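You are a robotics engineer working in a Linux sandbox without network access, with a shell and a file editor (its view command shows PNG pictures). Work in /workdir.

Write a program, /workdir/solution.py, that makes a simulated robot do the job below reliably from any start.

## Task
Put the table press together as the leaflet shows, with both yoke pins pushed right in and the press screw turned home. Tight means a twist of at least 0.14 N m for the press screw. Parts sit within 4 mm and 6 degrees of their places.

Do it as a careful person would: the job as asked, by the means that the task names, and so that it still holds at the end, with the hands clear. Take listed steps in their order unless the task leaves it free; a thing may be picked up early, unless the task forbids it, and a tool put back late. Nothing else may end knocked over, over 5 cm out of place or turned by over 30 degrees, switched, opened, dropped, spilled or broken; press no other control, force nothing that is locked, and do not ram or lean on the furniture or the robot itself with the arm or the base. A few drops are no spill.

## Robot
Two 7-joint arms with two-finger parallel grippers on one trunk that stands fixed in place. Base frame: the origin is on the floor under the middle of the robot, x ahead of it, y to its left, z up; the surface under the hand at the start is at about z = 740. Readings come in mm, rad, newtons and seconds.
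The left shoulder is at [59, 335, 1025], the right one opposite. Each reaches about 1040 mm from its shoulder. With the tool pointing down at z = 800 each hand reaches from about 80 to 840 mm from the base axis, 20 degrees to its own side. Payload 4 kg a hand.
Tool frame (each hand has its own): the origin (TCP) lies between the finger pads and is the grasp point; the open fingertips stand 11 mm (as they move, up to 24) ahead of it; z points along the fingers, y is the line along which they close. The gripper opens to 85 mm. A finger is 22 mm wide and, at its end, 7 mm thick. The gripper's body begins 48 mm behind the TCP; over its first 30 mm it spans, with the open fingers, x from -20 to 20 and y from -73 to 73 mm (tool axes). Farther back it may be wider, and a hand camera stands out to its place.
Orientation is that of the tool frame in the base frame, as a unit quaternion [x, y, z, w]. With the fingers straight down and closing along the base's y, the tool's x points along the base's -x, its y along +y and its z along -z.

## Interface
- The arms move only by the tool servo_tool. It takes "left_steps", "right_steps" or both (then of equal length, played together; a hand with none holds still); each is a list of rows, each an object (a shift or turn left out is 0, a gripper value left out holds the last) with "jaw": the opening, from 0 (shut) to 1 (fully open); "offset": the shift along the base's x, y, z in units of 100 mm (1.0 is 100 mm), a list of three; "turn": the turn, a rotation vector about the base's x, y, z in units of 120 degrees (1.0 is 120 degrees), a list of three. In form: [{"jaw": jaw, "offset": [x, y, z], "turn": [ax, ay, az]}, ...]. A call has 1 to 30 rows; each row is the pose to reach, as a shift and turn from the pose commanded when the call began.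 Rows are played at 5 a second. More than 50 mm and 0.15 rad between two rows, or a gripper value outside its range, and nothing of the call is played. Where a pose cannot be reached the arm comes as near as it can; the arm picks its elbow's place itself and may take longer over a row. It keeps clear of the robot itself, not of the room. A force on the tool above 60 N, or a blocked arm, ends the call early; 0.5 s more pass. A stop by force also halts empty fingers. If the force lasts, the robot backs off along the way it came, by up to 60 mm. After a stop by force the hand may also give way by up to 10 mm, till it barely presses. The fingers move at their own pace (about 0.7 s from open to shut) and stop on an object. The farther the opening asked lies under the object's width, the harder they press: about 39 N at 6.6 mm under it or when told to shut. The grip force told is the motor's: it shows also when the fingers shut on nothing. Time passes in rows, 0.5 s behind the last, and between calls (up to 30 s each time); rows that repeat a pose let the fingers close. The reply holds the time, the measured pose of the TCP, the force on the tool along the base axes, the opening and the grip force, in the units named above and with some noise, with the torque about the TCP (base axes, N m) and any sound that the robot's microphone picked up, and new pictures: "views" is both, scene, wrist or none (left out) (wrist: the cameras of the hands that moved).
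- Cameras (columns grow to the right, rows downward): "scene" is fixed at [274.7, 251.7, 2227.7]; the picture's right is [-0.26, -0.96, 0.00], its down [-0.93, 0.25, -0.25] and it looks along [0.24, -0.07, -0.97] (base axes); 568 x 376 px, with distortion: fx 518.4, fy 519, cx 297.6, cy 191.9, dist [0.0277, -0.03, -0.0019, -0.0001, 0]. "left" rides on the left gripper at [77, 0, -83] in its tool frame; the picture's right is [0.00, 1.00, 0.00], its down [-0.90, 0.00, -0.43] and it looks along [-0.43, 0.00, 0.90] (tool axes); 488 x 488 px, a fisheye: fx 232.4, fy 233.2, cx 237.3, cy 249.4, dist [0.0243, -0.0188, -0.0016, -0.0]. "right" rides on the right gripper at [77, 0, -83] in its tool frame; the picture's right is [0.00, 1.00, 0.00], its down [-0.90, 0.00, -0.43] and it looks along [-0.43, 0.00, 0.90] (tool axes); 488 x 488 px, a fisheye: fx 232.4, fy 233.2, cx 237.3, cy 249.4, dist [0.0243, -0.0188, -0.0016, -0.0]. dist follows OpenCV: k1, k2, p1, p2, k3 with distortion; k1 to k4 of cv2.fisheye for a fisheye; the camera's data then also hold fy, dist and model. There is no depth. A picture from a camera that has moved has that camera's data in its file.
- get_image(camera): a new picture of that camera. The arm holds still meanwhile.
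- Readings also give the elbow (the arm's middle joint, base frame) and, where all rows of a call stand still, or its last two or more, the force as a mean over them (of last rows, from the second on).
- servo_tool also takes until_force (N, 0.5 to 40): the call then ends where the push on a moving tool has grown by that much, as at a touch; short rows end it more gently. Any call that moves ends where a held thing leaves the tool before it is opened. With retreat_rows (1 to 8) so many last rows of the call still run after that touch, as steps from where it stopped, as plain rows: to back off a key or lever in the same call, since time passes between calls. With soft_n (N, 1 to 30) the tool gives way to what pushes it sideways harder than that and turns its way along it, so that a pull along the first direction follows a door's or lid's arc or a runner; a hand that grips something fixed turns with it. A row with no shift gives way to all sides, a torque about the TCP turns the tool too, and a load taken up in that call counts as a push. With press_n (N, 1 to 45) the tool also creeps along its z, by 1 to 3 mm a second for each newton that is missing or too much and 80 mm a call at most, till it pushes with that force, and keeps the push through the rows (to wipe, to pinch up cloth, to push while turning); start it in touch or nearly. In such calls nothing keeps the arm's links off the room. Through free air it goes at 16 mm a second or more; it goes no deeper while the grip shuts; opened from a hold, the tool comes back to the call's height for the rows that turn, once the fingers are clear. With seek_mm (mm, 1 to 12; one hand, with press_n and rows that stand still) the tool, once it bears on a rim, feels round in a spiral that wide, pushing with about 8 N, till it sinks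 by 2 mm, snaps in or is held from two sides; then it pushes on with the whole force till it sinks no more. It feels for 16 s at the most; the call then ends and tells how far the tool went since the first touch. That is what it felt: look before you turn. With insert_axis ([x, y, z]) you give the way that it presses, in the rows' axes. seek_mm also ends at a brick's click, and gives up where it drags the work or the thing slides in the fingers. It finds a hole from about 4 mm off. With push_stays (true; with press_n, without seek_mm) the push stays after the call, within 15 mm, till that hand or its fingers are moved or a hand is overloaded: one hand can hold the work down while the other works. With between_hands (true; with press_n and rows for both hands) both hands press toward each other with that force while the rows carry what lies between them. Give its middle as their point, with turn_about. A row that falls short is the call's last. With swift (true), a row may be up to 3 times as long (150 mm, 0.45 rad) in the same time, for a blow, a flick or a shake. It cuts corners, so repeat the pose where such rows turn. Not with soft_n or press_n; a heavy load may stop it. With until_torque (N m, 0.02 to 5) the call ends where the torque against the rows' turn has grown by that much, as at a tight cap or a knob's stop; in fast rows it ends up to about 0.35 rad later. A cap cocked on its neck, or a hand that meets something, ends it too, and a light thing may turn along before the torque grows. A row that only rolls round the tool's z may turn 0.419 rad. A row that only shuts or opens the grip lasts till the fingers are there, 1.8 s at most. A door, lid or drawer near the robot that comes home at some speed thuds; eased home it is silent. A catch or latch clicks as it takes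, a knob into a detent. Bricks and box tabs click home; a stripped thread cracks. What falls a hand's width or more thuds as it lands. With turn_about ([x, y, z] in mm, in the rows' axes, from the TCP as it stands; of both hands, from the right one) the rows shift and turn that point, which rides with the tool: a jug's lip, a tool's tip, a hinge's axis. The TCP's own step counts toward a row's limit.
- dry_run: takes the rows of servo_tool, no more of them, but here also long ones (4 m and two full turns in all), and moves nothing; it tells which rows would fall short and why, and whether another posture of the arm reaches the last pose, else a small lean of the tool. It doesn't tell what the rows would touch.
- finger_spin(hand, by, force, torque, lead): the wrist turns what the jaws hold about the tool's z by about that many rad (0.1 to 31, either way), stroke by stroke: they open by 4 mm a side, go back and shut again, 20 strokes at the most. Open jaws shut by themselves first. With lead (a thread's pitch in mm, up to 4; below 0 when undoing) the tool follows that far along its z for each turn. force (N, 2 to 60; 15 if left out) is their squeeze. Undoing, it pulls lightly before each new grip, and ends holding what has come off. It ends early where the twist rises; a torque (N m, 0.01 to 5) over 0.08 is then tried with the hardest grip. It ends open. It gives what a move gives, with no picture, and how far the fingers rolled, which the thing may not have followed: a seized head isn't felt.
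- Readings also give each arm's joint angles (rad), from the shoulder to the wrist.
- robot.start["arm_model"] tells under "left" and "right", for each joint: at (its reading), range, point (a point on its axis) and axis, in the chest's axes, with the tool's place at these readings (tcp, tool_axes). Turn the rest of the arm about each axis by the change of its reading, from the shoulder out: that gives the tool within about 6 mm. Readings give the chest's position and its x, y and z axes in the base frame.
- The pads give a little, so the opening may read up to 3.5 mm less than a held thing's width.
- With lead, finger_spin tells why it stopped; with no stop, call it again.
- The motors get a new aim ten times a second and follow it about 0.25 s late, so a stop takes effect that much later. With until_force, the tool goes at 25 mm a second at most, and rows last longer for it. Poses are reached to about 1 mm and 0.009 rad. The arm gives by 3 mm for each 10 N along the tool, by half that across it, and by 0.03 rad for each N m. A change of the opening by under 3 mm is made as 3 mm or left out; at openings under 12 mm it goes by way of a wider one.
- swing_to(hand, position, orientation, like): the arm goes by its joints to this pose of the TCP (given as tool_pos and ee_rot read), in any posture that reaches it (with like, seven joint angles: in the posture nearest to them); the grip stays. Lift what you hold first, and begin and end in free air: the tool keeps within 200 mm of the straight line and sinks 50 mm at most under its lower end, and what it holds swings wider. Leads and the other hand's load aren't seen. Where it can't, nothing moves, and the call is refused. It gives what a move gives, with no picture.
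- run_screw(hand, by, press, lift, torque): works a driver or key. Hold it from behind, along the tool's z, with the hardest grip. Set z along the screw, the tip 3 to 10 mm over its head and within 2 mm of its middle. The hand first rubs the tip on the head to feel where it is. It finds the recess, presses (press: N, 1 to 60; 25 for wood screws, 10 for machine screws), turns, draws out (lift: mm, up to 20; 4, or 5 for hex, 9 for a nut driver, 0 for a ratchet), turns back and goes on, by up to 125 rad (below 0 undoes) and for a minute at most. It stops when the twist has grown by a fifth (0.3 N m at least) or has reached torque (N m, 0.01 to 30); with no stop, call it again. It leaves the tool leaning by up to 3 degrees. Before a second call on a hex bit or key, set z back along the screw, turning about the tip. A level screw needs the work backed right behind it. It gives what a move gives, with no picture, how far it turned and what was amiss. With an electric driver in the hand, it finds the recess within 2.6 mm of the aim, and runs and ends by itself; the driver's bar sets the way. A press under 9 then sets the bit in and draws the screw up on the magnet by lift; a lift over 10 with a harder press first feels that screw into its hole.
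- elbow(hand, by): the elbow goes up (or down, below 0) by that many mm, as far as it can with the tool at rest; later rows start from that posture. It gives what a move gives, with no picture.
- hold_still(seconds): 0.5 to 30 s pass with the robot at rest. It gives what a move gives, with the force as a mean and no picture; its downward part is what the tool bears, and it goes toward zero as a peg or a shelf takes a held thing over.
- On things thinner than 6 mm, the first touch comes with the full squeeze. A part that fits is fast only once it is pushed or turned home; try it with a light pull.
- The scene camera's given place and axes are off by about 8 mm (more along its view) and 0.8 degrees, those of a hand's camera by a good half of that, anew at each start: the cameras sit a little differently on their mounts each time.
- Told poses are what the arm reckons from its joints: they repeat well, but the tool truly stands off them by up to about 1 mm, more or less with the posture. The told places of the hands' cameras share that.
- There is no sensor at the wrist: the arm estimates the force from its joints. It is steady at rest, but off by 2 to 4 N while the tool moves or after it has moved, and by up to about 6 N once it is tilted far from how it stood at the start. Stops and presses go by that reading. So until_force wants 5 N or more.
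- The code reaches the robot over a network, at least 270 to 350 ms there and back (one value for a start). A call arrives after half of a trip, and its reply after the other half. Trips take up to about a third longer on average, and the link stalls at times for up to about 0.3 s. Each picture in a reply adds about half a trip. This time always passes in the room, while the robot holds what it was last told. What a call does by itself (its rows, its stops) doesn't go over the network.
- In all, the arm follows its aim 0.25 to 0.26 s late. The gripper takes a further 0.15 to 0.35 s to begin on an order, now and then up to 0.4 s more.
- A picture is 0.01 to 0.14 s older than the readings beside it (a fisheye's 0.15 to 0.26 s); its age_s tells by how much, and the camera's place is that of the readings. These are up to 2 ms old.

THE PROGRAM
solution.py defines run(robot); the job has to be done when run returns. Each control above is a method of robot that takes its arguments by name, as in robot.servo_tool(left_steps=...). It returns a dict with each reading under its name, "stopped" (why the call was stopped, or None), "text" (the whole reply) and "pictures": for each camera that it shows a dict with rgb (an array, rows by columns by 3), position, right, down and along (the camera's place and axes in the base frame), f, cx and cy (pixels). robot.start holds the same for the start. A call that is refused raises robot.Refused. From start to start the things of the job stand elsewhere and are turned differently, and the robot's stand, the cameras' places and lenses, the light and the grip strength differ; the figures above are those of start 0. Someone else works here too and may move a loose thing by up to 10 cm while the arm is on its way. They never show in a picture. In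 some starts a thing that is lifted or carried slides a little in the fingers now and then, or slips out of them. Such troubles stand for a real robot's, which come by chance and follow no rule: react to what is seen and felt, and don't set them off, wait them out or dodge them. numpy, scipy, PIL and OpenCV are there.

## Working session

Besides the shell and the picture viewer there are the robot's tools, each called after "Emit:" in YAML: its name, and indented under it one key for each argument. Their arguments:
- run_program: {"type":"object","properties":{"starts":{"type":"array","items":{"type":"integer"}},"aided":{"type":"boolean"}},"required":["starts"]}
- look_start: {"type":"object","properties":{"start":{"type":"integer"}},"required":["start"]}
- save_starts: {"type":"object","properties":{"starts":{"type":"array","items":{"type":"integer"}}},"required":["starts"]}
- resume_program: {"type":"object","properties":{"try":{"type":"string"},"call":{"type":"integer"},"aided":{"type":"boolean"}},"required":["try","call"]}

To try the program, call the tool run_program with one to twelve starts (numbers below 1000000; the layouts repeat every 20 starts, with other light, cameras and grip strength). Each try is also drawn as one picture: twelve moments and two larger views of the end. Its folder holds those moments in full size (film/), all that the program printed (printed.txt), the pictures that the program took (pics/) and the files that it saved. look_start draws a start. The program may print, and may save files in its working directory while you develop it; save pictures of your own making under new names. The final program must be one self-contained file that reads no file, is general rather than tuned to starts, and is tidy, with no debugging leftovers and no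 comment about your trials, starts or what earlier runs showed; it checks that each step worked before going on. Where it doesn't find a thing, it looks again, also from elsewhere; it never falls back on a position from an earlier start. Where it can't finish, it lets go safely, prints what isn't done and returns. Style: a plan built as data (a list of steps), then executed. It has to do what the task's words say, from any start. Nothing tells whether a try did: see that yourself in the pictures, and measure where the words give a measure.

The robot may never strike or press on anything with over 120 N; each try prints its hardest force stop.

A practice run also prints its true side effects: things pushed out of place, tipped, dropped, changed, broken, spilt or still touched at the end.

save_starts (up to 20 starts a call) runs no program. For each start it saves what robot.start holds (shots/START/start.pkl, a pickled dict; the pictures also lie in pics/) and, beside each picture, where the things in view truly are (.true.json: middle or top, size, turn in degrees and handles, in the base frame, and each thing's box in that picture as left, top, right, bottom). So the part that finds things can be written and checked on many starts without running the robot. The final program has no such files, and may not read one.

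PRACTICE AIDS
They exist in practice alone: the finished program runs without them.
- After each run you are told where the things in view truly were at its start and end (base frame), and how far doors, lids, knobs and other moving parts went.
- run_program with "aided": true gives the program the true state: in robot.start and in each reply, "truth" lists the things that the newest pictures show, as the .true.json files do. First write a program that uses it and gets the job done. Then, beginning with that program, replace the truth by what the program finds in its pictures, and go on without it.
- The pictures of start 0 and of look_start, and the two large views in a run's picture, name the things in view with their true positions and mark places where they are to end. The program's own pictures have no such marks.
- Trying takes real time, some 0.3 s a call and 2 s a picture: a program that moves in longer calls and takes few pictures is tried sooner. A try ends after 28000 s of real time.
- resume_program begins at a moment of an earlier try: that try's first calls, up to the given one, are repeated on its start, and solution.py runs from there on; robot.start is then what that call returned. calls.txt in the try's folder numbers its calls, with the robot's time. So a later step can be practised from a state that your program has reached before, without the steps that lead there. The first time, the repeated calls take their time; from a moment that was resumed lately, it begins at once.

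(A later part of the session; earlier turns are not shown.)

```bash
cd /workdir && cat src/30_vision.py src/40_hand.py
```

```text
# ---------------------------------------------------------------- pictures

def finger_boxes(opening):
    """The gripper as boxes (low corner, high corner) in the tool frame."""
    half, tip = opening / 2, fingertip(opening)
    side = [((-11, half, tip - 38), (11, half + 7.5, tip)),
            ((-9, half, tip - 38), (9, half + 14, tip - 14)),
            ((-19, half + 1, -85), (19, half + 34, tip - 37)),
            ((-19, max(7, half - 12), -85), (19, 63 + opening / 8, tip - 50))]
    mirrored = [((lo[0], -hi[1], lo[2]), (hi[0], -lo[1], hi[2])) for lo, hi in side]
    return np.array(side + mirrored + [((-20, -44, -150), (20, 44, -46))], float)


def rays_hit_boxes(eye, points, boxes):
    """For each point, whether a box stands between it and the eye."""
    way = (points - eye)[:, None, :]
    way = np.where(np.abs(way) < 1e-9, 1e-9, way)
    a, b = (boxes[:, 0] - eye) / way, (boxes[:, 1] - eye) / way
    enter, leave = np.minimum(a, b).max(-1), np.maximum(a, b).min(-1)
    return ((enter < leave) & (enter < 1) & (leave > 0)).any(-1)


def unhidden(eye, outline, solids):
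    """The points of an outline that none of these solids hides from the eye."""
    for solid in solids:
        local, half = inverse(solid.pose), np.array(solid.half)
        outline = outline[~rays_hit_boxes(apply(local, eye), apply(local, outline[:, :3]), np.array([[-half, half]]))]
    return outline


class View:
    """A picture of a hand camera, with the pose of the tool that carried it."""

    def __init__(self, picture, tool, opening, mount):
        self.rgb = np.asarray(picture["rgb"], np.float32)
        self.smooth = cv2.GaussianBlur(self.rgb, (0, 0), 0.8)
        self.tool, self.opening, self.mount = tool, opening, mount
        self.told = inverse(tool) @ frame(picture["position"], picture["right"], picture["along"])
        self.focal = np.array([picture["f"], picture.get("fy", picture["f"])])
        self.centre = np.array([picture["cx"], picture["cy"]])
        self.bend = np.asarray(picture["dist"], float)
        self.middle = (np.array(self.rgb.shape[1::-1]) - 1) / 2

    def camera(self, offset=None):
        """The camera's pose, with its mount's offset (mm and degrees) put right."""
        return self.tool @ nudged(self.told, self.mount.offset if offset is None else offset)

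    @property
    def eye(self):
        return self.camera()[:3, 3]

    def pixels(self, local):
        """Where points given in the camera's own axes appear."""
        radius = np.hypot(local[..., 0], local[..., 1]) + 1e-9
        angle = np.arctan2(radius, local[..., 2])
        bent = angle * np.polyval([*self.bend[3::-1], 1.0], angle * angle)
        return local[..., :2] * (bent / radius)[..., None] * self.focal + self.centre

    def project(self, points):
        return self.pixels(apply(inverse(self.camera()), points))

    def shows(self, points, margin=1.5):
        """Which points lie in the picture and not behind the gripper."""
        points = np.asarray(points, float)
        row, to_tool = points.reshape(-1, 3), inverse(self.tool)
        boxes = finger_boxes(self.opening) + margin * np.array([[-1], [1]])
        hidden = rays_hit_boxes(apply(to_tool, self.eye), apply(to_tool, row), boxes)
        uv = self.project(row)
        inside = (np.abs(uv - self.middle) < self.middle - 4).all(-1)
        inside &= np.linalg.norm((uv - self.centre) / self.focal, axis=-1) < 1.07
        return (inside & ~hidden).reshape(points.shape[:-1])

    def colours(self, uv):
        """The white-balanced colours at these pixels."""
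        row = uv.reshape(-1, 2)
        planes = [map_coordinates(self.rgb[..., c], row.T[::-1], order=3, mode="nearest", prefilter=False)
                  for c in range(3)]
        return np.stack(planes, -1).reshape(*uv.shape[:-1], 3) * self.mount.balance

    def chart(self, grid):
        """The picture laid onto a grid of points, and where it really shows them."""
        uv = self.project(grid).astype(np.float32)
        coarse = self.shows(grid[::3, ::3], margin=3).astype(np.float32)
        seen = cv2.resize(coarse, grid.shape[1::-1]) > 0.99
        return cv2.remap(self.smooth, uv[..., 0], uv[..., 1], cv2.INTER_LINEAR) * self.mount.balance, seen


@dataclass
class Mount:
    """What is learnt about a hand camera during the job."""
    offset: np.ndarray = field(default_factory=lambda: np.zeros(6))
    balance: np.ndarray = field(default_factory=lambda: np.ones(3, np.float32))


def level_grid(xs, ys, z, step):
    """Points on a level plane; columns follow x and rows follow y."""
    x, y = np.meshgrid(np.arange(xs[0], xs[1], step), np.arange(ys[0], ys[1], step))
    return np.stack([x, y, np.full(x.shape, float(z))], -1)


def grid_around(centre, radius, z, step):
    return level_grid((centre[0] - radius, centre[0] + radius), (centre[1] - radius, centre[1] + radius), z, step)


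def evidence(views, tint, grid, rises=(0.0,)):
    """How much of a tint all pictures show on a grid and at these heights above it."""
    total, count = 0.0, 0.0
    for view, rise in itertools.product(views, rises):
        rgb, seen = view.chart(grid + rise * Z)
        total, count = total + tint(rgb) * seen, count + seen
    return total / (count + 0.3 * len(rises))


def stencil_axes(radius, step, yaw):
    """Along and across coordinates of a square stencil that is turned by yaw."""
    n = int(radius / step)
    y, x = np.mgrid[-n:n + 1, -n:n + 1] * step
    c, s = np.cos(np.radians(yaw)), np.sin(np.radians(yaw))
    return x * c + y * s, y * c - x * s


def contrast_stencil(inside, outside):
    """Mean of the inside less mean of the outside."""
    return inside / inside.sum() - outside / outside.sum()


def filtered(image, stencil):
    return cv2.filter2D(image.astype(np.float32), -1, stencil.astype(np.float32), borderType=cv2.BORDER_CONSTANT)


def peaks(layers, grid, count=1, apart=30.0):
    """Score, point and key of the best places in score maps, which come as pairs of key and map."""
    best, which, keys = np.full(grid.shape[:2], -np.inf), np.zeros(grid.shape[:2], int), []
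    for key, scores in layers:
        which[scores > best] = len(keys)
        best = np.maximum(best, scores)
        keys.append(key)
    found = []
    for _ in range(count):
        at = np.unravel_index(best.argmax(), best.shape)
        found.append((float(best[at]), grid[at], keys[which[at]]))
        best[np.linalg.norm(grid - grid[at], axis=-1) < apart] = -np.inf
    return found


def best_match(image, grid, stencils):
    """Score, point and key of the stencil that suits the image best."""
    return peaks(((key, filtered(image, stencil)) for key, stencil in stencils), grid)[0]


def ramp(value, low, high):
    return np.clip((value - low) / (high - low), 0, 1)


def redness(rgb):
    r, g, b = rgb[..., 0], rgb[..., 1], rgb[..., 2]
    return ramp((r - g) / (r + g + 12), 0.14, 0.22) * ramp((g - b) / (r - g + 1).clip(1), 0.45, 0.25)


def lightness(rgb):
    return np.log((rgb.mean(-1) + 10) / 160)


def greyness(rgb):
    return ramp(np.ptp(rgb, axis=-1) / (rgb.max(-1) + 30), 0.2, 0.1)


def blackness(rgb):
    return ramp(rgb.mean(-1), 125, 65) * ramp((rgb[..., 0] - rgb[..., 2]) / (rgb[..., 0] + 20), 0.18, 0.08)


def woodiness(rgb):
    return ramp((rgb[..., 0] - rgb[..., 2]) / (rgb.max(-1) + 30), 0.04, 0.15)


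def grain(rgb):
    """A chart's edges as complex numbers: their strength, and twice the direction across them."""
    light = lightness(rgb).astype(np.float32)
    slope = (cv2.Sobel(light, -1, 1, 0) + 1j * cv2.Sobel(light, -1, 0, 1)) / 8
    return ramp(np.abs(slope), 0.012, 0.07) * np.exp(2j * np.angle(slope))


def bright_red(rgb):
    return rgb[..., 0] / 100


def oakness(rgb):
    r, g, b = rgb[..., 0], rgb[..., 1], rgb[..., 2]
    return ramp((g - b) / (g + b + 14), 0.13, 0.24) * ramp((r - g) / (r + g + 12), 0.5, 0.38) * ramp(r - g, 0, 8)


def greenness(rgb):
    r, g, b = rgb[..., 0], rgb[..., 1], rgb[..., 2]
    return ramp((g - r) / (g + r + 24), 0.02, 0.07) * ramp((g - b) / (g + b + 24), -0.02, 0.01)


# ---------------------------------------------------------------- fitting outlines to pictures
# An outline is an array with a row for each edge point: the point, the edge's direction,
# and the direction in which the part's own colour lies.

def straight_edge(a, b, inward, spacing=4.0, trim=2.0):
    a, b = np.asarray(a, float), np.asarray(b, float)
    span = length(b - a)
    count = max(1, int((span - 2 * trim) / spacing) + 1)
    along = np.linspace(trim, span - trim, count) if count > 1 else np.array([span / 2])
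    direction = (b - a) / span
    return np.hstack([a + along[:, None] * direction, np.tile([*direction, *inward], (count, 1))])


def round_edge(radius, z, angles, inward=-1.0):
    c, s = np.cos(np.radians(angles)), np.sin(np.radians(angles))
    zero = np.zeros_like(c)
    return np.column_stack([radius * c, radius * s, zero + z, -s, c, zero, inward * c, inward * s, zero])


def rectangle_edges(half_x, half_y, z, inward=-1.0, spacing=4.0):
    return np.vstack([straight_edge((s * half_x, -half_y, z), (s * half_x, half_y, z), inward * s * X, spacing)
                      for s in (1, -1)] +
                     [straight_edge((-half_x, s * half_y, z), (half_x, s * half_y, z), inward * s * Y, spacing)
                      for s in (1, -1)])


def moved(p, outline):
    return np.hstack([apply(p, outline[:, :3]), outline[:, 3:6] @ p[:3, :3].T, outline[:, 6:] @ p[:3, :3].T])


def box_outline(eye, low, high, spacing=(4.0, 4.0, 4.0), rounding=0.0):
    """The edges of a box that stand against the background."""
    corners, edges = np.array([low, high], float), []
    facing = [[eye[k] < low[k], eye[k] > high[k]] for k in range(3)]
    for along in range(3):
        j, k = (along + 1) % 3, (along + 2) % 3
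        for side_j, side_k in itertools.product((0, 1), repeat=2):
            if facing[j][side_j] != facing[k][side_k]:
                a, inward, direction = np.zeros(3), np.zeros(3), np.eye(3)[along]
                a[j], a[k] = corners[side_j, j], corners[side_k, k]
                inward[j], inward[k] = 1 - 2 * side_j, 1 - 2 * side_k
                normal = unit(np.cross(direction, eye - a))
                normal *= np.sign(normal @ inward)
                a += rounding * (inward - normal)
                edges.append(straight_edge(a + low[along] * direction, a + high[along] * direction, normal,
                                           spacing[along], 2.0 + rounding / 2))
    return np.vstack(edges)


def cylinder_outline(eye, radius, low, high, ends=(True, True), spacing=3.0):
    """The edges of a cylinder about the z axis that stand against the background."""
    toward = heading(eye)
    half = np.degrees(np.arccos(min(1.0, radius / max(length(eye[:2]), 1e-6))))
    edges = [np.zeros((0, 9))]
    if half > 5:
        for side in (toward - half, toward + half):
            out = turn(Z, side)[:3, 0]
            edges.append(straight_edge(radius * out + low * Z, radius * out + high * Z, -out, spacing))
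    angles = np.arange(0, 360, min(30.0, np.degrees(spacing / radius)))
    near = np.abs(wrap(angles - toward)) < half
    for wanted, z, sign in ((ends[0], low, -1), (ends[1], high, 1)):
        if wanted:
            rim = round_edge(radius, z, angles[~near if (eye[2] - z) * sign > 0 else near])
            rim[:, 8] = -sign
            edges.append(rim)
    return np.vstack(edges)


@dataclass
class Marks:
    """Where a picture shows the points of an outline."""
    points: np.ndarray
    uv: np.ndarray
    normals: np.ndarray
    expected: int

    def misses(self, view, to_camera):
        return ((view.pixels(apply(to_camera, self.points)) - self.uv) * self.normals).sum(-1)


def find_edges(view, part, outline, reach, tint, camera=None):
    """Looks up to reach pixels to both sides of each outline point for the real edge."""
    outline = outline[view.shows(apply(part, outline[:, :3]))]
    to_camera = inverse(view.camera() if camera is None else camera) @ part
    uv, ahead, inside = (view.pixels(apply(to_camera, outline[:, :3] + 0.1 * step))
                         for step in (0.0, outline[:, 3:6], outline[:, 6:]))
    along = unit(ahead - uv)
    normals = along[:, ::-1] * [-1, 1]
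    normals = normals * np.where(((inside - uv) * normals).sum(-1) < 0, -1, 1)[:, None]
    steps = np.arange(-reach - 2, reach + 2.01, 0.25)
    line = uv[:, None] + steps[:, None] * normals[:, None]
    profile = sum(view.colours(line + k * along[:, None]) for k in (-1, 0, 1)) / 3
    light = (profile.clip(0) / 255) ** 1.6
    slope = np.linalg.norm(light[:, 11:-5] - light[:, 5:-11], axis=-1)
    steps = steps[8:-8]
    score = slope * np.exp(-0.5 * (steps / (1.2 * reach)) ** 2)
    usable = np.linalg.norm(profile[:, 11:-5] - profile[:, 5:-11], axis=-1) > 5
    if tint is not None:
        own = tint(profile)
        change = own[:, 16:] - own[:, :-16]
        score, usable = score * np.clip(change, 0, 0.7), usable & (change > 0.08)
    usable[:, 1:-1] &= (slope[:, 1:-1] >= slope[:, :-2]) & (slope[:, 1:-1] >= slope[:, 2:])
    usable[:, [0, -1]] = False
    found = usable.any(-1)
    rows = np.flatnonzero(found)
    peak = np.where(usable, score, -1).argmax(-1)[found]
    a, b, c = (slope[rows, peak + k] for k in (-1, 0, 1))
    offset = steps[peak] + 0.25 * (a - c) / (2 * (a - 2 * b + c) - 1e-12)
    return Marks(outline[found, :3], uv[found] + offset[:, None] * normals[found], normals[found], len(outline))


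def robust_solve(misses, spread, start, scale):
    """Gauss-Newton on pixel misses that heeds outliers little, with a prior of this spread about zero."""
    value, spread = np.array(start, float), np.asarray(spread, float)
    free = np.flatnonzero(spread > 0)
    for _ in range(5):
        now = misses(value)
        slopes = np.column_stack([(misses(value + 0.01 * np.eye(len(value))[k]) - now) / 0.01 for k in free])
        weighted = slopes.T / (1 + (now / scale) ** 2)
        prior = 1 / spread[free] ** 2
        value[free] -= np.linalg.solve(weighted @ slopes + np.diag(prior), weighted @ now + prior * value[free])
    return value


@dataclass
class Fit:
    pose: np.ndarray
    share: float        # of the outline's points in view, those that were found in their place
    count: int          # how many these are


def fit_outline(views, model, guess, spread, tint=None, reaches=(4, 2.5, 1.5), carried=False):
    """Fits a part's pose to pictures. model(eye) gives its outline as seen from a point in its own frame.

    spread tells how far the guess may be off along and about the part's axes.
    A carried part's pose is given and returned in the frame of the tool that took the pictures.
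    """
    step = np.zeros(6)
    holders = [view.tool if carried else np.eye(4) for view in views]
    cameras = [inverse(view.camera()) @ holder for view, holder in zip(views, holders)]
    for reach in reaches:
        parts = [holder @ nudged(guess, step) for holder in holders]
        marks = [find_edges(view, part, model(apply(inverse(part), view.eye)), reach, tint)
                 for view, part in zip(views, parts)]

        def misses(trial):
            part = nudged(guess, trial)
            return np.concatenate([m.misses(v, c @ part) for m, v, c in zip(marks, views, cameras)])

        step = robust_solve(misses, spread, step, reach / 3.5)
    count = int((np.abs(misses(step)) < 0.8).sum())
    return Fit(nudged(guess, step), count / max(1, sum(m.expected for m in marks)), count)


# ---------------------------------------------------------------- a hand

FULL_OPENING = 85.0
CAMERA_IN_TOOL = np.array([77.0, 0.0, -83.0])
ROW_TURN = 8.0
MAX_ROWS = 30
TRAVEL_STEP, CARRY_STEP, TRAVEL_MARGIN = 36.0, 22.0, 20.0
SWING_FLOOR = TABLE + 320.0     # over all that stands on the table, with room for a swing to sink


def straight_path(start, goal, step):
    """Poses from start to goal, no more than a row apart."""
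    distance, angle = gap(start, goal)
    count = max(1, int(np.ceil(max(distance / step, angle / ROW_TURN))))
    swing = rotvec(goal[:3, :3] @ start[:3, :3].T)
    return [pose(start[:3, 3] + (goal[:3, 3] - start[:3, 3]) * share, rotation(swing * share) @ start[:3, :3])
            for share in np.arange(1, count + 1) / count]


def turning_path(start, goal, windings, step):
    """Like straight_path, but the yaw takes so many extra full turns on the way."""
    (yaw, lean), (goal_yaw, goal_lean) = yaw_and_lean(start), yaw_and_lean(goal)
    spin = wrap(goal_yaw - yaw) + 360 * windings
    tilt = length(goal_lean - lean)
    angle = np.hypot(spin, tilt) + abs(spin) * 0.1 * (max(length(lean), length(goal_lean)) > 15)
    count = max(1, int(np.ceil(max(gap(start, goal)[0] / step, angle / (ROW_TURN - 0.8)))))
    return [tool_pose(start[:3, 3] + (goal[:3, 3] - start[:3, 3]) * share, yaw + spin * share,
                      lean + (goal_lean - lean) * share) for share in np.arange(1, count + 1) / count]


def raised(p, height):
    return shift(z=max(0.0, height - p[2, 3])) @ p


class Hand:
    """One arm with its gripper and camera."""

    def __init__(self, robot, name):
        self.robot, self.name = robot, name
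        self.side = 1 if name == "left" else -1
        self.chain = Chain(robot.start, name)
        self.mount = Mount()
        self.rest = tool_pose((480, self.side * 520, 1150), self.side * 60)
        self.base = None        # the press base, as this arm and its camera reckon
        self.load = None        # what it holds
        self.read(robot.start)

    def read(self, reply):
        def reading(key):
            return np.array(reply[f"{self.name}_{key}"], float)
        self.pose = pose(reading("tool_pos"), Rotation.from_quat(reading("ee_rot")).as_matrix())
        self.force, self.moment = reading("ft_force"), reading("moment")
        self.opening, self.joints = float(reading("grip_width")), reading("joint angles")
        self.reply = reply
        if self.load and self.opening < self.load.width - 5:
            raise Slipped(f"the {self.load.kind.name} slipped out of the {self.name} hand")
        return reply["stopped"]

    @property
    def at(self):
        return self.pose[:3, 3]

    def call(self, control, **arguments):
        return self.read(getattr(self.robot, control)(hand=self.name, **arguments))

    def play(self, poses, opening=None, **options):
        """Plays poses as rows. Returns why the arm stopped early, or None."""
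        while poses:
            count = next((i for i, p in enumerate(poses[:MAX_ROWS]) if gap(self.pose, p)[1] > 170), MAX_ROWS)
            rows = [{"offset": ((p[:3, 3] - self.at) / 100).tolist(),
                     "turn": (rotvec(p[:3, :3] @ self.pose[:3, :3].T) / np.radians(120)).tolist()}
                    for p in poses[:count]]
            if opening is not None:
                rows[0]["jaw"] = float(np.clip(opening / FULL_OPENING, 0, 1))
            stopped = self.read(self.robot.servo_tool(**{f"{self.name}_steps": rows}, **options))
            reached, poses = poses[:count][-1], poses[count:]
            if stopped:
                return stopped
            if poses:
                if gap(self.pose, reached)[0] > 15 or gap(self.pose, reached)[1] > 6:
                    return "fell short"
                poses = straight_path(self.pose, poses[0], 45) + poses[1:]
        return None

    def move(self, *goals, step=TRAVEL_STEP, opening=None, rest=0, **options):
        """Goes straight through the goals, step mm a row."""
        path, last = [], self.pose
        for goal in goals:
            path += straight_path(last, goal, step)
            last = goal
        return self.play(path + [last] * rest, opening, **options)

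    def set_opening(self, opening):
        self.play([self.pose] * 2, opening)
        self.play([self.pose])

    def points(self, opening=None):
        """The outside of the hand and its load, in the tool frame."""
        own = hand_points(round(self.opening if opening is None else opening))
        return np.vstack([own, apply(self.load.held, self.load.kind.points)]) if self.load else own

    def hurdle(self, line, solids, points, step):
        """The line of poses, raised just so far that these points of the tool pass over the solids."""
        floor = min(line[0][2, 3], line[-1][2, 3])
        ceiling = max(solid.bounds[1, 2] for solid in solids) + np.linalg.norm(points, axis=1).max()

        def at_height(p, height):
            return self.eased(shift(z=height - p[2, 3]) @ p)

        def lowest(p):
            heights = np.arange(floor, ceiling, 12.0)[::-1]
            return next((h + 12 for h in heights if clearance(apply(at_height(p, h), points), solids) < TRAVEL_MARGIN), floor)

        needed = np.array([lowest(p) for p in line])
        needed[[0, -1]] = np.maximum(needed[[0, -1]], (line[0][2, 3], line[-1][2, 3]))
        index = np.arange(len(line))
        needed = (needed - 0.8 * step * (np.abs(index - index[:, None]) - 1).clip(0)).max(1)
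        needed = np.minimum(np.maximum.accumulate(needed), np.maximum.accumulate(needed[::-1])[::-1])
        corners = [line[0], *(at_height(p, height) for p, height in zip(line, needed)), line[-1]]
        return [p for a, b in zip(corners, corners[1:]) for p in straight_path(a, b, 1.35 * step)]

    def route(self, start, joints, goal, solids, points, step):
        """A low path clear of these solids that the arm can follow from these joint angles; None if there is none."""
        spin = wrap(yaw_and_lean(goal)[0] - yaw_and_lean(start)[0])
        options = []
        for windings in (0, -1, 1):
            if abs(joints[6] - self.side * 0.85 * np.radians(spin + 360 * windings)) < 4.2:
                path = self.hurdle([start] + turning_path(start, goal, windings, step), solids, points, step)
                track = self.chain.follow(joints, path)
                if track is not None and abs(self.chain.swivel(track[-1])) < 80 and \
                        self.chain.room(track) > min(0.06, self.chain.room(joints) - 0.02):
                    options.append((min(self.chain.room(track[-1]), 0.3) - 0.001 * len(path), windings, path))
        return max(options)[2] if options else None

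    def posture(self, goal):
        """Joint angles for a pose, with the elbow up and a little outward; None if out of reach."""
        seed = np.array([-0.2, 0.5, -0.6, 1.5, 0.3, 1.2, 0.0])
        tool = self.chain.forward(seed)[0]
        tracks = [self.chain.follow(seed, turning_path(tool, goal, windings, 60.0)) for windings in (0, -1, 1)]
        ends = [track[-1] for track in tracks if track is not None]
        joints = min(ends, key=lambda end: abs(end[6]), default=None)
        if joints is None:
            return None
        for _ in range(40):
            error = self.side * self.chain.swivel(joints) + 12 + 9 * joints[6]
            if abs(error) < 3:
                break
            tool, points, axes = self.chain.forward(joints)
            idle = np.linalg.svd(np.vstack([np.cross(axes, tool[:3, 3] - points).T / 300, axes.T]))[2][-1]
            trials = [joints + sign * 0.08 * idle for sign in (1, -1)]
            trial = min(trials, key=lambda q: abs(self.side * self.chain.swivel(q) + 12 + 9 * q[6]))
            track = self.chain.follow(trial, [goal])
            if track is None:
                break
            joints = track[-1]
        return joints if self.chain.room(joints) > 0.05 else None

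    def swing(self, goal):
        """Goes to a pose high in free air, into the usual posture."""
        joints = self.posture(goal)
        if joints is None:
            raise Failed(f"the {self.name} arm cannot reach {goal[:3, 3].round()}")
        self.call("swing_to", position=goal[:3, 3].tolist(), like=joints.tolist(),
                  orientation=Rotation.from_matrix(goal[:3, :3]).as_quat().tolist())

    def unwind(self, goal, points):
        """Swings, high up and near the shoulder, into a posture from which the goal is easy to reach."""
        height = SWING_FLOOR + np.linalg.norm(points[points[:, 2] > -40], axis=1).max()

        def drawn_in(p):
            away = length((p[:3, 3] - self.chain.shoulder)[:2])
            return self.eased(shift(*((480 - away) * self.outward(p[:3, 3]))) @ raised(p, height))

        trace("   SWING", self.name, round(height), where(self.pose), "to", where(goal))  # DEV
        self.move(self.eased(raised(self.pose, height - 60)), drawn_in(self.pose))
        self.swing(drawn_in(goal))

    def travel(self, goal, solids, opening=None):
        """Goes to a pose without touching these solids."""
        points = self.points() if opening is None else np.vstack([self.points(), self.points(opening)])
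        step = CARRY_STEP if self.load else TRAVEL_STEP
        for attempt in range(3):
            if gap(self.pose, goal)[0] < 1 and gap(self.pose, goal)[1] < 1 and opening is None:
                return
            path = self.route(self.pose, self.joints, goal, solids, points, step) if attempt != 1 else None
            if not path:
                self.unwind(goal, points)
                path = self.route(self.pose, self.joints, goal, solids, points, step)
            stopped = self.play(path, opening) if path else "no way"
            distance, angle = gap(self.pose, goal)
            if distance < 5 and angle < 3:
                return
            trace("   SHORT", self.name, round(distance), round(angle), stopped, where(goal), self.joints)  # DEV
            if stopped and "force" in stopped:
                break
        raise Failed(f"the {self.name} hand did not get to {goal[:3, 3].round()}")

    def look(self):
        """A picture of this hand's camera, taken at rest."""
        self.play([self.pose], views="wrist")
        return View(self.reply["pictures"][self.name], self.pose, self.opening, self.mount)

    def outward(self, point):
        """The level direction from the shoulder to a point."""
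        return unit((np.asarray(point) - self.chain.shoulder)[:2])

    def eased(self, tool):
        """The pose, leant outward or inward about the TCP as far as the arm's reach needs."""
        if self.chain.strain(tool) == 0:
            return tool
        way = np.cross([*self.outward(tool[:3, 3]), 0], Z)
        for angle in sorted(range(-40, 70, 2), key=abs):
            leant = pose(tool[:3, 3], turn(way, angle)[:3, :3] @ tool[:3, :3])
            if self.chain.strain(leant) == 0:
                return leant
        return tool

    def awkwardness(self, tool):
        """By how many degrees a pose's yaw comes too near the ends of the last joint."""
        turned = self.side * (yaw_and_lean(tool)[0] - heading(self.outward(tool[:3, 3])))
        return max(0.0, abs(wrap(turned - 165)) - 130)

    def viewpoint(self, target, yaw, distance, lean=(0.0, 0.0), off_axis=15.0):
        """A pose from which the camera sees the target, leaning as far as the arm's reach needs."""
        sight = turn(Y, -off_axis)[:3, 2]
        for extra in sorted(range(-40, 68, 4), key=abs):
            tool = tool_pose((0, 0, 0), yaw, np.asarray(lean) + extra * self.outward(target))
            tool = shift(*(target - apply(tool, CAMERA_IN_TOOL + distance * sight))) @ tool
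            if self.chain.strain(tool) == 0:
                break
        return tool
```

```bash
cd /workdir && cat src/50_base.py src/60_parts.py
```

```text
# ---------------------------------------------------------------- the press base

FLOOR_TOP = TABLE + 66.6        # the slotted floor of the press
SOCKET_TOP = TABLE + 61.6
SOCKET_Y = 116.0
SOCKET_HALF = (12.6, 16.6)
SLOT_RADIUS = 64.0
WORK_AREA = ((220.0, 960.0), (-560.0, 800.0))


def floor_outline():
    """Slots, grooves and socket mouths. The base's frame lies on its floor, x away from the spout."""
    slot = [straight_edge((69.9, -13.4, 0), (69.9, 13.4, 0), X, trim=2.5),
            round_edge(57.8, 0, np.linspace(-10, 10, 5)), round_edge(74.3, 0, np.linspace(-10, 10, 3))]
    for s in (1, -1):
        slot += [straight_edge((58, s * 13.4, 0), (69.9, s * 13.4, 0), s * Y, 3.0, 2.5),
                 straight_edge((12, s * 2.05, 0), (54, s * 2.05, 0), s * Y, 10.0, 5.0)]
    mouth = rectangle_edges(6.6, 10.6, SOCKET_TOP - FLOOR_TOP, inward=1.0, spacing=3.0)
    return np.vstack([moved(turn(Z, 30 * k), np.vstack(slot)) for k in range(12)] +
                     [moved(shift(y=s * SOCKET_Y), mouth) for s in (1, -1)])


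FLOOR_OUTLINE = floor_outline()
PAN_RADIUS, BELOW_FLOOR = 93.0, TABLE - FLOOR_TOP
BASE_SOLIDS = [cylinder(HERE, PAN_RADIUS, BELOW_FLOOR, -9), cylinder(HERE, 77, BELOW_FLOOR, 0),
               box(shift(x=-100), 16, 12, BELOW_FLOOR, -9), box(HERE, 50, 140, BELOW_FLOOR, BELOW_FLOOR + 10),
               box(HERE, SOCKET_HALF[0], SOCKET_Y + SOCKET_HALF[1], BELOW_FLOOR, SOCKET_TOP - FLOOR_TOP)]


def spot_base(views):
    """The rough middle of the round red floor."""
    grid = level_grid(*WORK_AREA, FLOOR_TOP, 3.0)
    along, across = stencil_axes(130, 3.0, 0)
    radius = np.hypot(along, across)
    disc = [(0, contrast_stencil(radius < 78, (radius > 105) & (radius < 130) & (np.abs(across) < 90)))]
    charts = [view.chart(grid) for view in views]
    score, point, _ = max((best_match(redness(rgb) * seen, grid, disc) for rgb, seen in charts), key=lambda m: m[0])
    return point if score > 0.4 else None


def match_floor(view, near):
    """The base's pose in one picture, by the pattern of its slots."""
    grid = grid_around(near, 125, FLOOR_TOP, 1.0)
    rgb, seen = view.chart(grid)
    stencils = []
    for yaw in range(-14, 16, 2):
        along, across = stencil_axes(75, 1.0, yaw)
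        radius, angle = np.hypot(along, across), np.radians(wrap(np.degrees(np.arctan2(across, along)), 30))
        slots = (radius > 58) & (radius * np.cos(angle) < 70) & (radius * np.abs(np.sin(angle)) < 13.4)
        stencils.append((yaw, contrast_stencil((radius > 50) & (radius < 74) & ~slots, slots)))
    _, point, yaw = best_match(np.clip(rgb[..., 0] - rgb[..., 1], 0, None) * seen, grid, stencils)
    return fit_outline([view], lambda eye: FLOOR_OUTLINE, flat(*point, yaw), (9, 9, 9, 2, 2, 3), bright_red,
                       reaches=(5, 3, 2, 1.5))


def calibrate(views, near):
    """Finds the offset of a camera's mount and the base's pose from pictures taken from several sides."""
    fits = [(view, match_floor(view, near)) for view in views]
    fits = [(view, fit) for view, fit in fits if fit.share > 0.6 and fit.count > 150]
    if len(fits) < 3:
        return None
    marks = [(view, find_edges(view, fit.pose, FLOOR_OUTLINE, 1.5, bright_red)) for view, fit in fits]
    guess = flat(*np.mean([fit.pose[:2, 3] for _, fit in fits], 0), FLOOR_TOP, heading(fits[0][1].pose[:3, 0]))

    def base_of(values):
        return nudged(guess, np.array([values[6], values[7], 0, 0, 0, values[8]]))

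    def misses(values):
        return np.concatenate([m.misses(view, inverse(view.camera(values[:6])) @ base_of(values))
                               for view, m in marks] + [0.1 * values[:3], values[3:6]])

    best = least_squares(misses, np.zeros(9), loss="soft_l1", f_scale=0.4)
    if np.median(np.abs(best.fun)) > 0.6:
        return None
    views[0].mount.offset = best.x[:6]
    return base_of(best.x)


def balance_white(views, base):
    """Sets a camera's white balance by the grey table around the base."""
    grid = grid_around(base[:3, 3] + 100 * X, 200, TABLE, 4.0)
    views[0].mount.balance = np.ones(3, np.float32)
    colours = np.vstack([rgb[seen] for rgb, seen in (view.chart(grid) for view in views)])
    colours = colours[(np.ptp(colours, axis=1) < 0.3 * colours.max(1)) & (colours.max(1) < 250) & (colours.min(1) > 40)]
    if len(colours) > 100:
        grey = np.median(colours / colours.mean(1, keepdims=True), 0)
        views[0].mount.balance = (1 / grey).astype(np.float32)


# ---------------------------------------------------------------- the loose parts

@dataclass
class Hold:
    """A way to grip a part: the tool's pose in the part's frame."""
    tool: np.ndarray
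    width: float
    cost: float
    play: float = 7.0           # room on each side between the open fingers and the part

    @property
    def opening(self):
        return self.width + 2 * self.play


def holds(site, width, tilts, reaches, cost=0.0, play=7.0):
    """Holds at a site whose z is the way in and whose y is the closing line; the fingertips reach so far past it."""
    return [Hold(site @ turn(Y, tilt) @ shift(z=reach - fingertip(width)), width,
                 cost + 0.3 * abs(tilt) + 2 * (reaches[0] - reach), play) for tilt in tilts for reach in reaches]


@dataclass(eq=False)
class Kind:
    """All that is known of one kind of part, in its own frame."""
    name: str
    outline: Callable           # its edges as seen from an eye
    tint: Callable              # how much a colour is the part's own
    solids: list
    find: Callable              # the parts that pictures show in an area of the table
    alike: list = field(default_factory=lambda: [HERE])     # the turns that leave it as it was
    holds: list = field(default_factory=list)

    def points(self):
        return np.vstack([solid.points() for solid in self.solids])


@dataclass(eq=False)
class Part:
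    """A part where it was last seen, with the fixture that holds it there."""
    kind: Kind
    pose: np.ndarray
    fixture: list = field(default_factory=list)

    def solids(self):
        return [solid.moved(self.pose) for solid in self.kind.solids]

    @property
    def points(self):
        return apply(self.pose, self.kind.points)

    @property
    def middle(self):
        return self.points.mean(0)


def spins(step):
    return [turn(Z, angle) for angle in range(0, 360, step)]


def on_table(p):
    """The upright pose on the table under this one."""
    return flat(p[0, 3], p[1, 3], TABLE, heading(p[:3, 0]))


# ---- staves: the frame lies on the top, x along the width

STAVE_WIDTH, STAVE_THICK, STAVE_LENGTH = 26.0, 11.0, 100.0
RACK_PITCH, RACK_HEIGHT, RACK_STAVE_TOP = 42.0, 30.0, TABLE + 106.0
RACK_PLACES = [shift(y=RACK_PITCH * (k - 2.5)) for k in range(6)]


def stave_outline(eye):
    corner = np.array([STAVE_WIDTH / 2, STAVE_THICK / 2, 0])
    edges = box_outline(eye, -corner - STAVE_LENGTH * Z, corner, (3, 1, 7), rounding=2.0)
    return edges[edges[:, 2] > -72]


def find_staves(views, area):
    """The staves that stand in racks."""
    grid = level_grid(*area, RACK_STAVE_TOP, 2.5)
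    oak = evidence(views, oakness, grid, (-4, -25, -50))

    def layers():
        for yaw in range(0, 180, 3):
            across, along = np.abs(stencil_axes(135, 2.5, yaw))
            stave = (np.abs(wrap(along - RACK_PITCH / 2, RACK_PITCH)) < 5.5) & (across < 13) & (along < 120)
            yield yaw, filtered(oak, contrast_stencil(stave, (along < 130) & (across < 26) & ~stave))

    def stands_at(p):
        return evidence(views, oakness, apply(p, level_grid((-9, 10), (-3, 4), 0, 3.0)), (-4, -25, -50)).mean() > 0.5

    staves = []
    for _, point, yaw in peaks(layers(), grid, 3, 150):
        places = [place for place in RACK_PLACES if stands_at(flat(*point, yaw) @ place)]
        if places:
            rack = fit_outline(views, lambda eye: np.vstack([moved(p, stave_outline(eye - p[:3, 3])) for p in places]),
                               flat(*point, yaw), (4, 4, 0, 0, 0, 3), oakness)
            if rack.share > 0.25:
                staves += [Part(STAVE, rack.pose @ p, [box(on_table(rack.pose @ p), 25, 26, 0, RACK_HEIGHT)])
                           for p in places]
    return staves


STAVE = Kind("stave", stave_outline, oakness, [box(HERE, STAVE_WIDTH / 2, STAVE_THICK / 2, -STAVE_LENGTH, 0)],
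             find_staves, spins(180),
             holds(shift(z=-12) @ FINGERS_DOWN, STAVE_THICK, range(-20, 31, 10), (14,)) +
             holds(shift(z=-12) @ turn(Z, 90) @ FINGERS_DOWN, STAVE_WIDTH, range(-20, 31, 10), (14,), 200))


# ---- the hoop: the frame lies on its top

HOOP_INNER, HOOP_OUTER, HOOP_HEIGHT = 59.0, 78.0, 19.0
HOOP_MIDDLE = (HOOP_INNER + HOOP_OUTER) / 2


def hoop_outline(eye):
    return np.vstack([round_edge(HOOP_INNER, 0, np.arange(0, 360, 4), inward=1.0),
                      cylinder_outline(eye, HOOP_OUTER, -HOOP_HEIGHT, 0, spacing=6.0)])


def find_hoop(views, area):
    """The hoop, by the step from its shaded inside to its rim all round."""
    grid = level_grid(*area, TABLE + HOOP_HEIGHT, 2.5)
    light, grey = evidence(views, lightness, grid), evidence(views, greyness, grid)
    along, across = stencil_axes(80, 2.5, 0)
    radius, sector = np.hypot(along, across), np.degrees(np.arctan2(across, along)) // 45 % 8
    rim, shade = (radius > 61) & (radius < 72), (radius > 49) & (radius < 57)
    steps = np.sort([filtered(light, contrast_stencil(rim & (sector == k), shade & (sector == k))) for k in range(8)], 0)
    score, point, _ = peaks([(0, steps[1:4].mean(0) * filtered(grey, rim / rim.sum()) ** 2)], grid)[0]
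    fit = fit_outline(views, hoop_outline, pose(point), (4, 4, 0, 0, 0, 0))
    return [Part(HOOP, fit.pose)] if score > 0.1 and fit.share > 0.5 else []


HOOP = Kind("hoop", hoop_outline, None,
            [box(spin @ shift(y=HOOP_MIDDLE), 17, 9.5, -HOOP_HEIGHT, 0) for spin in spins(30)], find_hoop, spins(30),
            holds(shift(0, HOOP_MIDDLE, -8) @ FINGERS_DOWN, HOOP_OUTER - HOOP_INNER, (0, -10, 10, -20, 20), (1, -1), play=8.5) +
            holds(shift(0, -HOOP_MIDDLE, -8) @ FINGERS_DOWN, HOOP_OUTER - HOOP_INNER, (0, -10, 10, -20, 20), (1, -1), play=8.5))


# ---- the pressing plate: the frame lies on its underside

PLATE_RADIUS, PLATE_THICK, POST_RADIUS, PLATE_HEIGHT = 55.0, 11.0, 11.5, 93.0


def plate_outline(eye):
    return np.vstack([cylinder_outline(eye, PLATE_RADIUS, 0, PLATE_THICK, spacing=5.0),
                      round_edge(POST_RADIUS - 0.5, PLATE_HEIGHT, np.arange(0, 360, 10))])


def find_plate(views, area):
    grid = level_grid(*area, TABLE + PLATE_THICK, 2.5)
    radius = np.hypot(*stencil_axes(75, 2.5, 0))
    disc = contrast_stencil((radius > 25) & (radius < 53), (radius > 60) & (radius < 75))
    score, point, _ = best_match(evidence(views, oakness, grid), grid, [(0, disc)])
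    fit = fit_outline(views, plate_outline, pose(point - PLATE_THICK * Z), (4, 4, 0, 0, 0, 0))
    return [Part(PLATE, fit.pose)] if score > 0.2 and fit.share > 0.4 else []


PLATE = Kind("pressing plate", plate_outline, None,
             [cylinder(HERE, PLATE_RADIUS, 0, PLATE_THICK), cylinder(HERE, POST_RADIUS, 0, PLATE_HEIGHT)], find_plate,
             spins(15), holds(shift(z=PLATE_HEIGHT - 12) @ FINGERS_DOWN, 2 * POST_RADIUS, range(-20, 41, 10), (14,), play=9))


# ---- the yoke: the frame lies on its nut, y along the bar

BAR_HALF, BAR_SIDE, NUT_RADIUS, NUT_BORE = 126.0, 22.0, 17.0, 6.8
LEG_HALF, YOKE_HEIGHT, YOKE_STAND_TOP = (6.0, 10.0), 177.0, TABLE + 182.5


def yoke_outline(eye):
    half = BAR_SIDE / 2
    bar = box_outline(eye, (-half, -BAR_HALF, -BAR_SIDE), (half, BAR_HALF, 0), (1.5, 6, 3))
    rim = round_edge(NUT_RADIUS, 0, np.arange(0, 360, 6), inward=1.0)
    edges = [bar[np.abs(bar[:, 1]) > NUT_RADIUS + 4], rim[np.abs(rim[:, 0]) < half - 2]]
    for side in (1, -1):
        middle = side * SOCKET_Y * Y
        leg = box_outline(eye, middle - (*LEG_HALF, YOKE_HEIGHT), middle + (*LEG_HALF, -BAR_SIDE), (1, 1.5, 6))
        leg = leg[(leg[:, 2] > 35 - YOKE_HEIGHT) & (leg[:, 2] < -BAR_SIDE - 1)]
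        edges.append(unhidden(eye, leg, [box(HERE, half + 1, BAR_HALF + 1, -BAR_SIDE, 1)]))
    return np.vstack(edges)


def find_yoke(views, area):
    grid = level_grid(*area, YOKE_STAND_TOP, 2.5)
    stencils = []
    for yaw in range(0, 180, 2):
        across, along = np.abs(stencil_axes(150, 2.5, yaw))
        bar = (across < 11) & (along > NUT_RADIUS) & (along < BAR_HALF)
        stencils.append((yaw, contrast_stencil(bar, (across < 24) & (along < BAR_HALF + 20) & ~bar)))
    score, point, yaw = best_match(evidence(views, greenness, grid, (-2, -18)), grid, stencils)
    fit = fit_outline(views, yoke_outline, flat(*point, yaw), (4, 4, 1, 0.3, 1, 2), greenness)
    return [Part(YOKE, fit.pose, [box(on_table(fit.pose), 30, 142, 0, 30)])] if score > 0.15 and fit.share > 0.4 else []


YOKE = Kind("yoke", yoke_outline, greenness,
            [box(HERE, BAR_SIDE / 2, BAR_HALF, -BAR_SIDE, 0)] +
            [box(shift(y=side * SOCKET_Y), *LEG_HALF, -YOKE_HEIGHT, 0) for side in (1, -1)], find_yoke, spins(180),
            holds(shift(z=-11) @ turn(Z, 90) @ FINGERS_DOWN, BAR_SIDE, range(-10, 46, 5), (13,), play=13))


# ---- the pins: the frame lies where handle and shaft meet, z toward the tip

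HANDLE_RADIUS, HANDLE_LENGTH, PIN_RADIUS, PIN_LENGTH = 8.0, 40.0, 4.0, 32.0
TRAY_HEIGHT, PIN_IN_TRAY = 12.0, TABLE + 18.0
PIN_HANDLE = cylinder(HERE, HANDLE_RADIUS, -HANDLE_LENGTH, 0)


def pin_outline(eye):
    handle = cylinder_outline(eye, HANDLE_RADIUS, -HANDLE_LENGTH, 0, spacing=2.0)
    shaft = cylinder_outline(eye, PIN_RADIUS, 0, PIN_LENGTH, (False, True), spacing=2.0)
    return np.vstack([handle[(handle[:, 2] < -0.1) | (eye[2] < 0)], unhidden(eye, shaft, [PIN_HANDLE])])


def find_pins(views, area):
    """The pins in their tray, by their black handles and the shafts that stand out from what is beside them."""
    grid = level_grid(*area, PIN_IN_TRAY + 2, 2.0)
    black, light, wood = (evidence(views, tint, grid) for tint in (blackness, lightness, woodiness))

    def layers():
        for yaw in range(0, 360, 6):
            along, across = stencil_axes(52, 2.0, yaw)
            across = np.abs(across)
            handle = (across < 7) & (along > -39) & (along < -1)
            around = (across < 15) & (along > -47) & (along < 8) & ((across > 9) | (along < -41) | (along > 1))
            ahead = (along > 6) & (along < 30)
            shaft = contrast_stencil(ahead & (across < 3), ahead & (across > 7) & (across < 12))
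            standing_out = np.abs(filtered(light, shaft)) + np.abs(filtered(wood, shaft))
            yield yaw, filtered(black, contrast_stencil(handle, around)) * (0.4 + 0.6 * ramp(standing_out, 0, 0.6))

    pins = []
    for score, point, yaw in peaks(layers(), grid, 4, 36):
        guess = frame((*point[:2], PIN_IN_TRAY), Z, turn(Z, yaw)[:3, 0])
        fit = fit_outline(views, pin_outline, guess, (0, 3, 3, 5, 0, 0))
        tray = box(flat(*fit.pose[:2, 3], TABLE, heading(fit.pose[:3, 2])) @ shift(x=-4), 45, 22, 0, TRAY_HEIGHT)
        trace("     pin", round(score, 2), round(fit.share, 2), fit.pose[:2, 3].round(), round(heading(fit.pose[:3, 2])))  # DEV
        if score > 0.25 and fit.share > 0.4:
            pins.append(Part(PIN, fit.pose, [tray]))
    return pins


PIN = Kind("pin", pin_outline, None, [PIN_HANDLE, cylinder(HERE, PIN_RADIUS, 0, PIN_LENGTH)], find_pins, spins(10),
           holds(frame((0, 0, -22), -Z, -X), 2 * HANDLE_RADIUS, range(-25, 11, 5), (4.5, 3, 1.5, 0), play=6))


# ---- the press screw: the frame lies on its tip, z toward its head and x along its tommy bar

SHAFT_RADIUS, SHAFT_LENGTH, HUB_RADIUS, SCREW_LENGTH = 5.5, 45.5, 13.0, 79.5
TOMMY_RADIUS, TOMMY_HALF, TOMMY_HEIGHT = 5.5, 35.0, 69.0
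TOMMY = shift(z=TOMMY_HEIGHT) @ turn(Y, 90)
SCREW_SOLIDS = [cylinder(HERE, SHAFT_RADIUS, 0, SHAFT_LENGTH), cylinder(HERE, HUB_RADIUS, SHAFT_LENGTH, SCREW_LENGTH),
                cylinder(TOMMY, TOMMY_RADIUS, -TOMMY_HALF, TOMMY_HALF)]
BLOCK_HALF, BLOCK_HEIGHT = 35.0, 50.0


def screw_outline(eye):
    _, hub, tommy = SCREW_SOLIDS
    arms = moved(TOMMY, cylinder_outline(apply(inverse(TOMMY), eye), TOMMY_RADIUS, -TOMMY_HALF, TOMMY_HALF, spacing=2.0))
    arms = unhidden(eye, arms, [hub])
    if eye[2] > SCREW_LENGTH + length(eye[:2]):
        return np.vstack([arms, round_edge(HUB_RADIUS - 1.5, SCREW_LENGTH, np.arange(0, 360, 9))])
    shaft = cylinder_outline(eye, SHAFT_RADIUS, 0, SHAFT_LENGTH, (True, False), 2.0)
    head = cylinder_outline(eye, HUB_RADIUS, SHAFT_LENGTH, SCREW_LENGTH, spacing=2.0)
    return np.vstack([arms, unhidden(eye, shaft, [hub, tommy]), unhidden(eye, head, [tommy])])


def screw_layers(views, grid, yaws, patches):
    """Score maps for a set of patches, each a mask and whether its streaks run along the screw or across it."""
    edges, grey = evidence(views, grain, grid), evidence(views, greyness, grid)
    for yaw in yaws:
        along, across = stencil_axes(56, 1.5, yaw)
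        lengthwise = -(edges * np.exp(-2j * np.radians(yaw))).real
        masks = patches(along, across)
        scores = np.array([filtered(sign * lengthwise, mask / mask.sum()).clip(0) + 0.03 for mask, sign in masks])
        whole = sum(mask for mask, _ in masks)
        yield yaw, scores.prod(0) ** (1 / len(masks)) * ramp(filtered(grey, whole / whole.sum()), 0.15, 0.55)


def find_screw(views, area):
    """The screw, lying or upright, by the streaks of light along its chrome parts."""
    def lying(along, across):
        along = along + SHAFT_LENGTH
        return [((np.abs(across) < 8) & (along > 2) & (along < SHAFT_LENGTH - 3), 1),
                ((np.abs(across) < 15) & (along > SHAFT_LENGTH + 2) & (along < SCREW_LENGTH - 2), 1),
                *[((np.abs(across - side * 25) < 9) & (np.abs(along - TOMMY_HEIGHT) < 8), -1) for side in (1, -1)]]

    def upright(along, across):
        return [*[((np.abs(along - side * 24) < 9) & (np.abs(across) < 7), 1) for side in (1, -1)],
                *[((np.abs(across - side * 11) < 4) & (np.abs(along) < 5), 1) for side in (1, -1)],
                *[((np.abs(along - side * 35) < 3) & (np.abs(across) < 4), -1) for side in (1, -1)]]

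    fits = []
    grid = level_grid(*area, TABLE + HUB_RADIUS, 1.5)
    for score, point, yaw in peaks(screw_layers(views, grid, range(0, 360, 6), lying), grid, 3):
        guess = flat(*point, yaw + 90) @ turn(X, 90) @ shift(z=-SHAFT_LENGTH)
        fits.append((score, fit_outline(views, screw_outline, guess, (3, 0.3, 3, 0.3, 4, 4))))
    grid = level_grid(*area, TABLE + 76, 1.5)
    for score, point, yaw in peaks(screw_layers(views, grid, range(0, 180, 6), upright), grid, 3):
        guess = flat(*point[:2], TABLE + 3, yaw)
        fits.append((score, fit_outline(views, screw_outline, guess, (3, 3, 3, 0, 0, 4))))
    fits.sort(key=lambda found: -found[0] * found[1].share)
    trace("     screw", *[f"{s:.2f}/{f.share:.2f} {f.pose[:3, 3].round()}{'U' if f.pose[2, 2] > .9 else ''}" for s, f in fits[:3]])  # DEV
    return [Part(SCREW, fit.pose) for score, fit in fits if score * fit.share > 0.1]


def screw_holds():
    """By the hub from above, by the hub from the side, and by an arm of the tommy bar."""
    found = holds(shift(z=SCREW_LENGTH - 12) @ FINGERS_DOWN, 2 * HUB_RADIUS, range(-40, 41, 10), (14, 8), play=9)
    for camera in (Z, -Z):
        for roll, height, play in itertools.product((0, -20, 20), (49, 46), (9, 5)):
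            found += holds(turn(Z, roll) @ frame(height * Z, camera, -Y), 2 * HUB_RADIUS, range(-30, 31, 10), (9, 6, 3),
                           cost=20 + abs(roll) + 3 * (49 - height) + 5 * (9 - play), play=play)
    for camera, arm in itertools.product((X, -X), (28, -28)):
        found += holds(frame((arm, 0, TOMMY_HEIGHT), camera, -Y), 2 * TOMMY_RADIUS, range(-20, 21, 10), (10, 6), cost=120)
    return found


SCREW = Kind("press screw", screw_outline, None, SCREW_SOLIDS, find_screw, spins(180), screw_holds())


def block_outline(eye):
    return rectangle_edges(BLOCK_HALF, BLOCK_HALF, BLOCK_HEIGHT)


def find_block(views, area):
    """The wooden block that the screw may stand in."""
    grid = level_grid(*area, TABLE + BLOCK_HEIGHT, 2.5)
    wood = evidence(views, lambda rgb: woodiness(rgb) * (1 - oakness(rgb)) * (1 - redness(rgb)), grid, (0, -25))

    def layers():
        for yaw in range(0, 90, 5):
            reach = np.abs(stencil_axes(70, 2.5, yaw)).max(0)
            yield yaw, filtered(wood, contrast_stencil((reach > 15) & (reach < 34), (reach > 37) & (reach < 47)))

    fits = [fit_outline(views, block_outline, flat(*point[:2], TABLE, yaw), (4, 4, 0, 0, 0, 4))
            for _, point, yaw in peaks(layers(), grid, 6, 60)]
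    trace("     block", *[f"{f.share:.2f} {f.pose[:2, 3].round()}" for f in fits])  # DEV
    return [Part(BLOCK, fit.pose) for fit in sorted(fits, key=lambda found: -found.share) if fit.share > 0.35]


BLOCK = Kind("block", block_outline, None, [box(HERE, BLOCK_HALF, BLOCK_HALF, 0, BLOCK_HEIGHT)], find_block)
```

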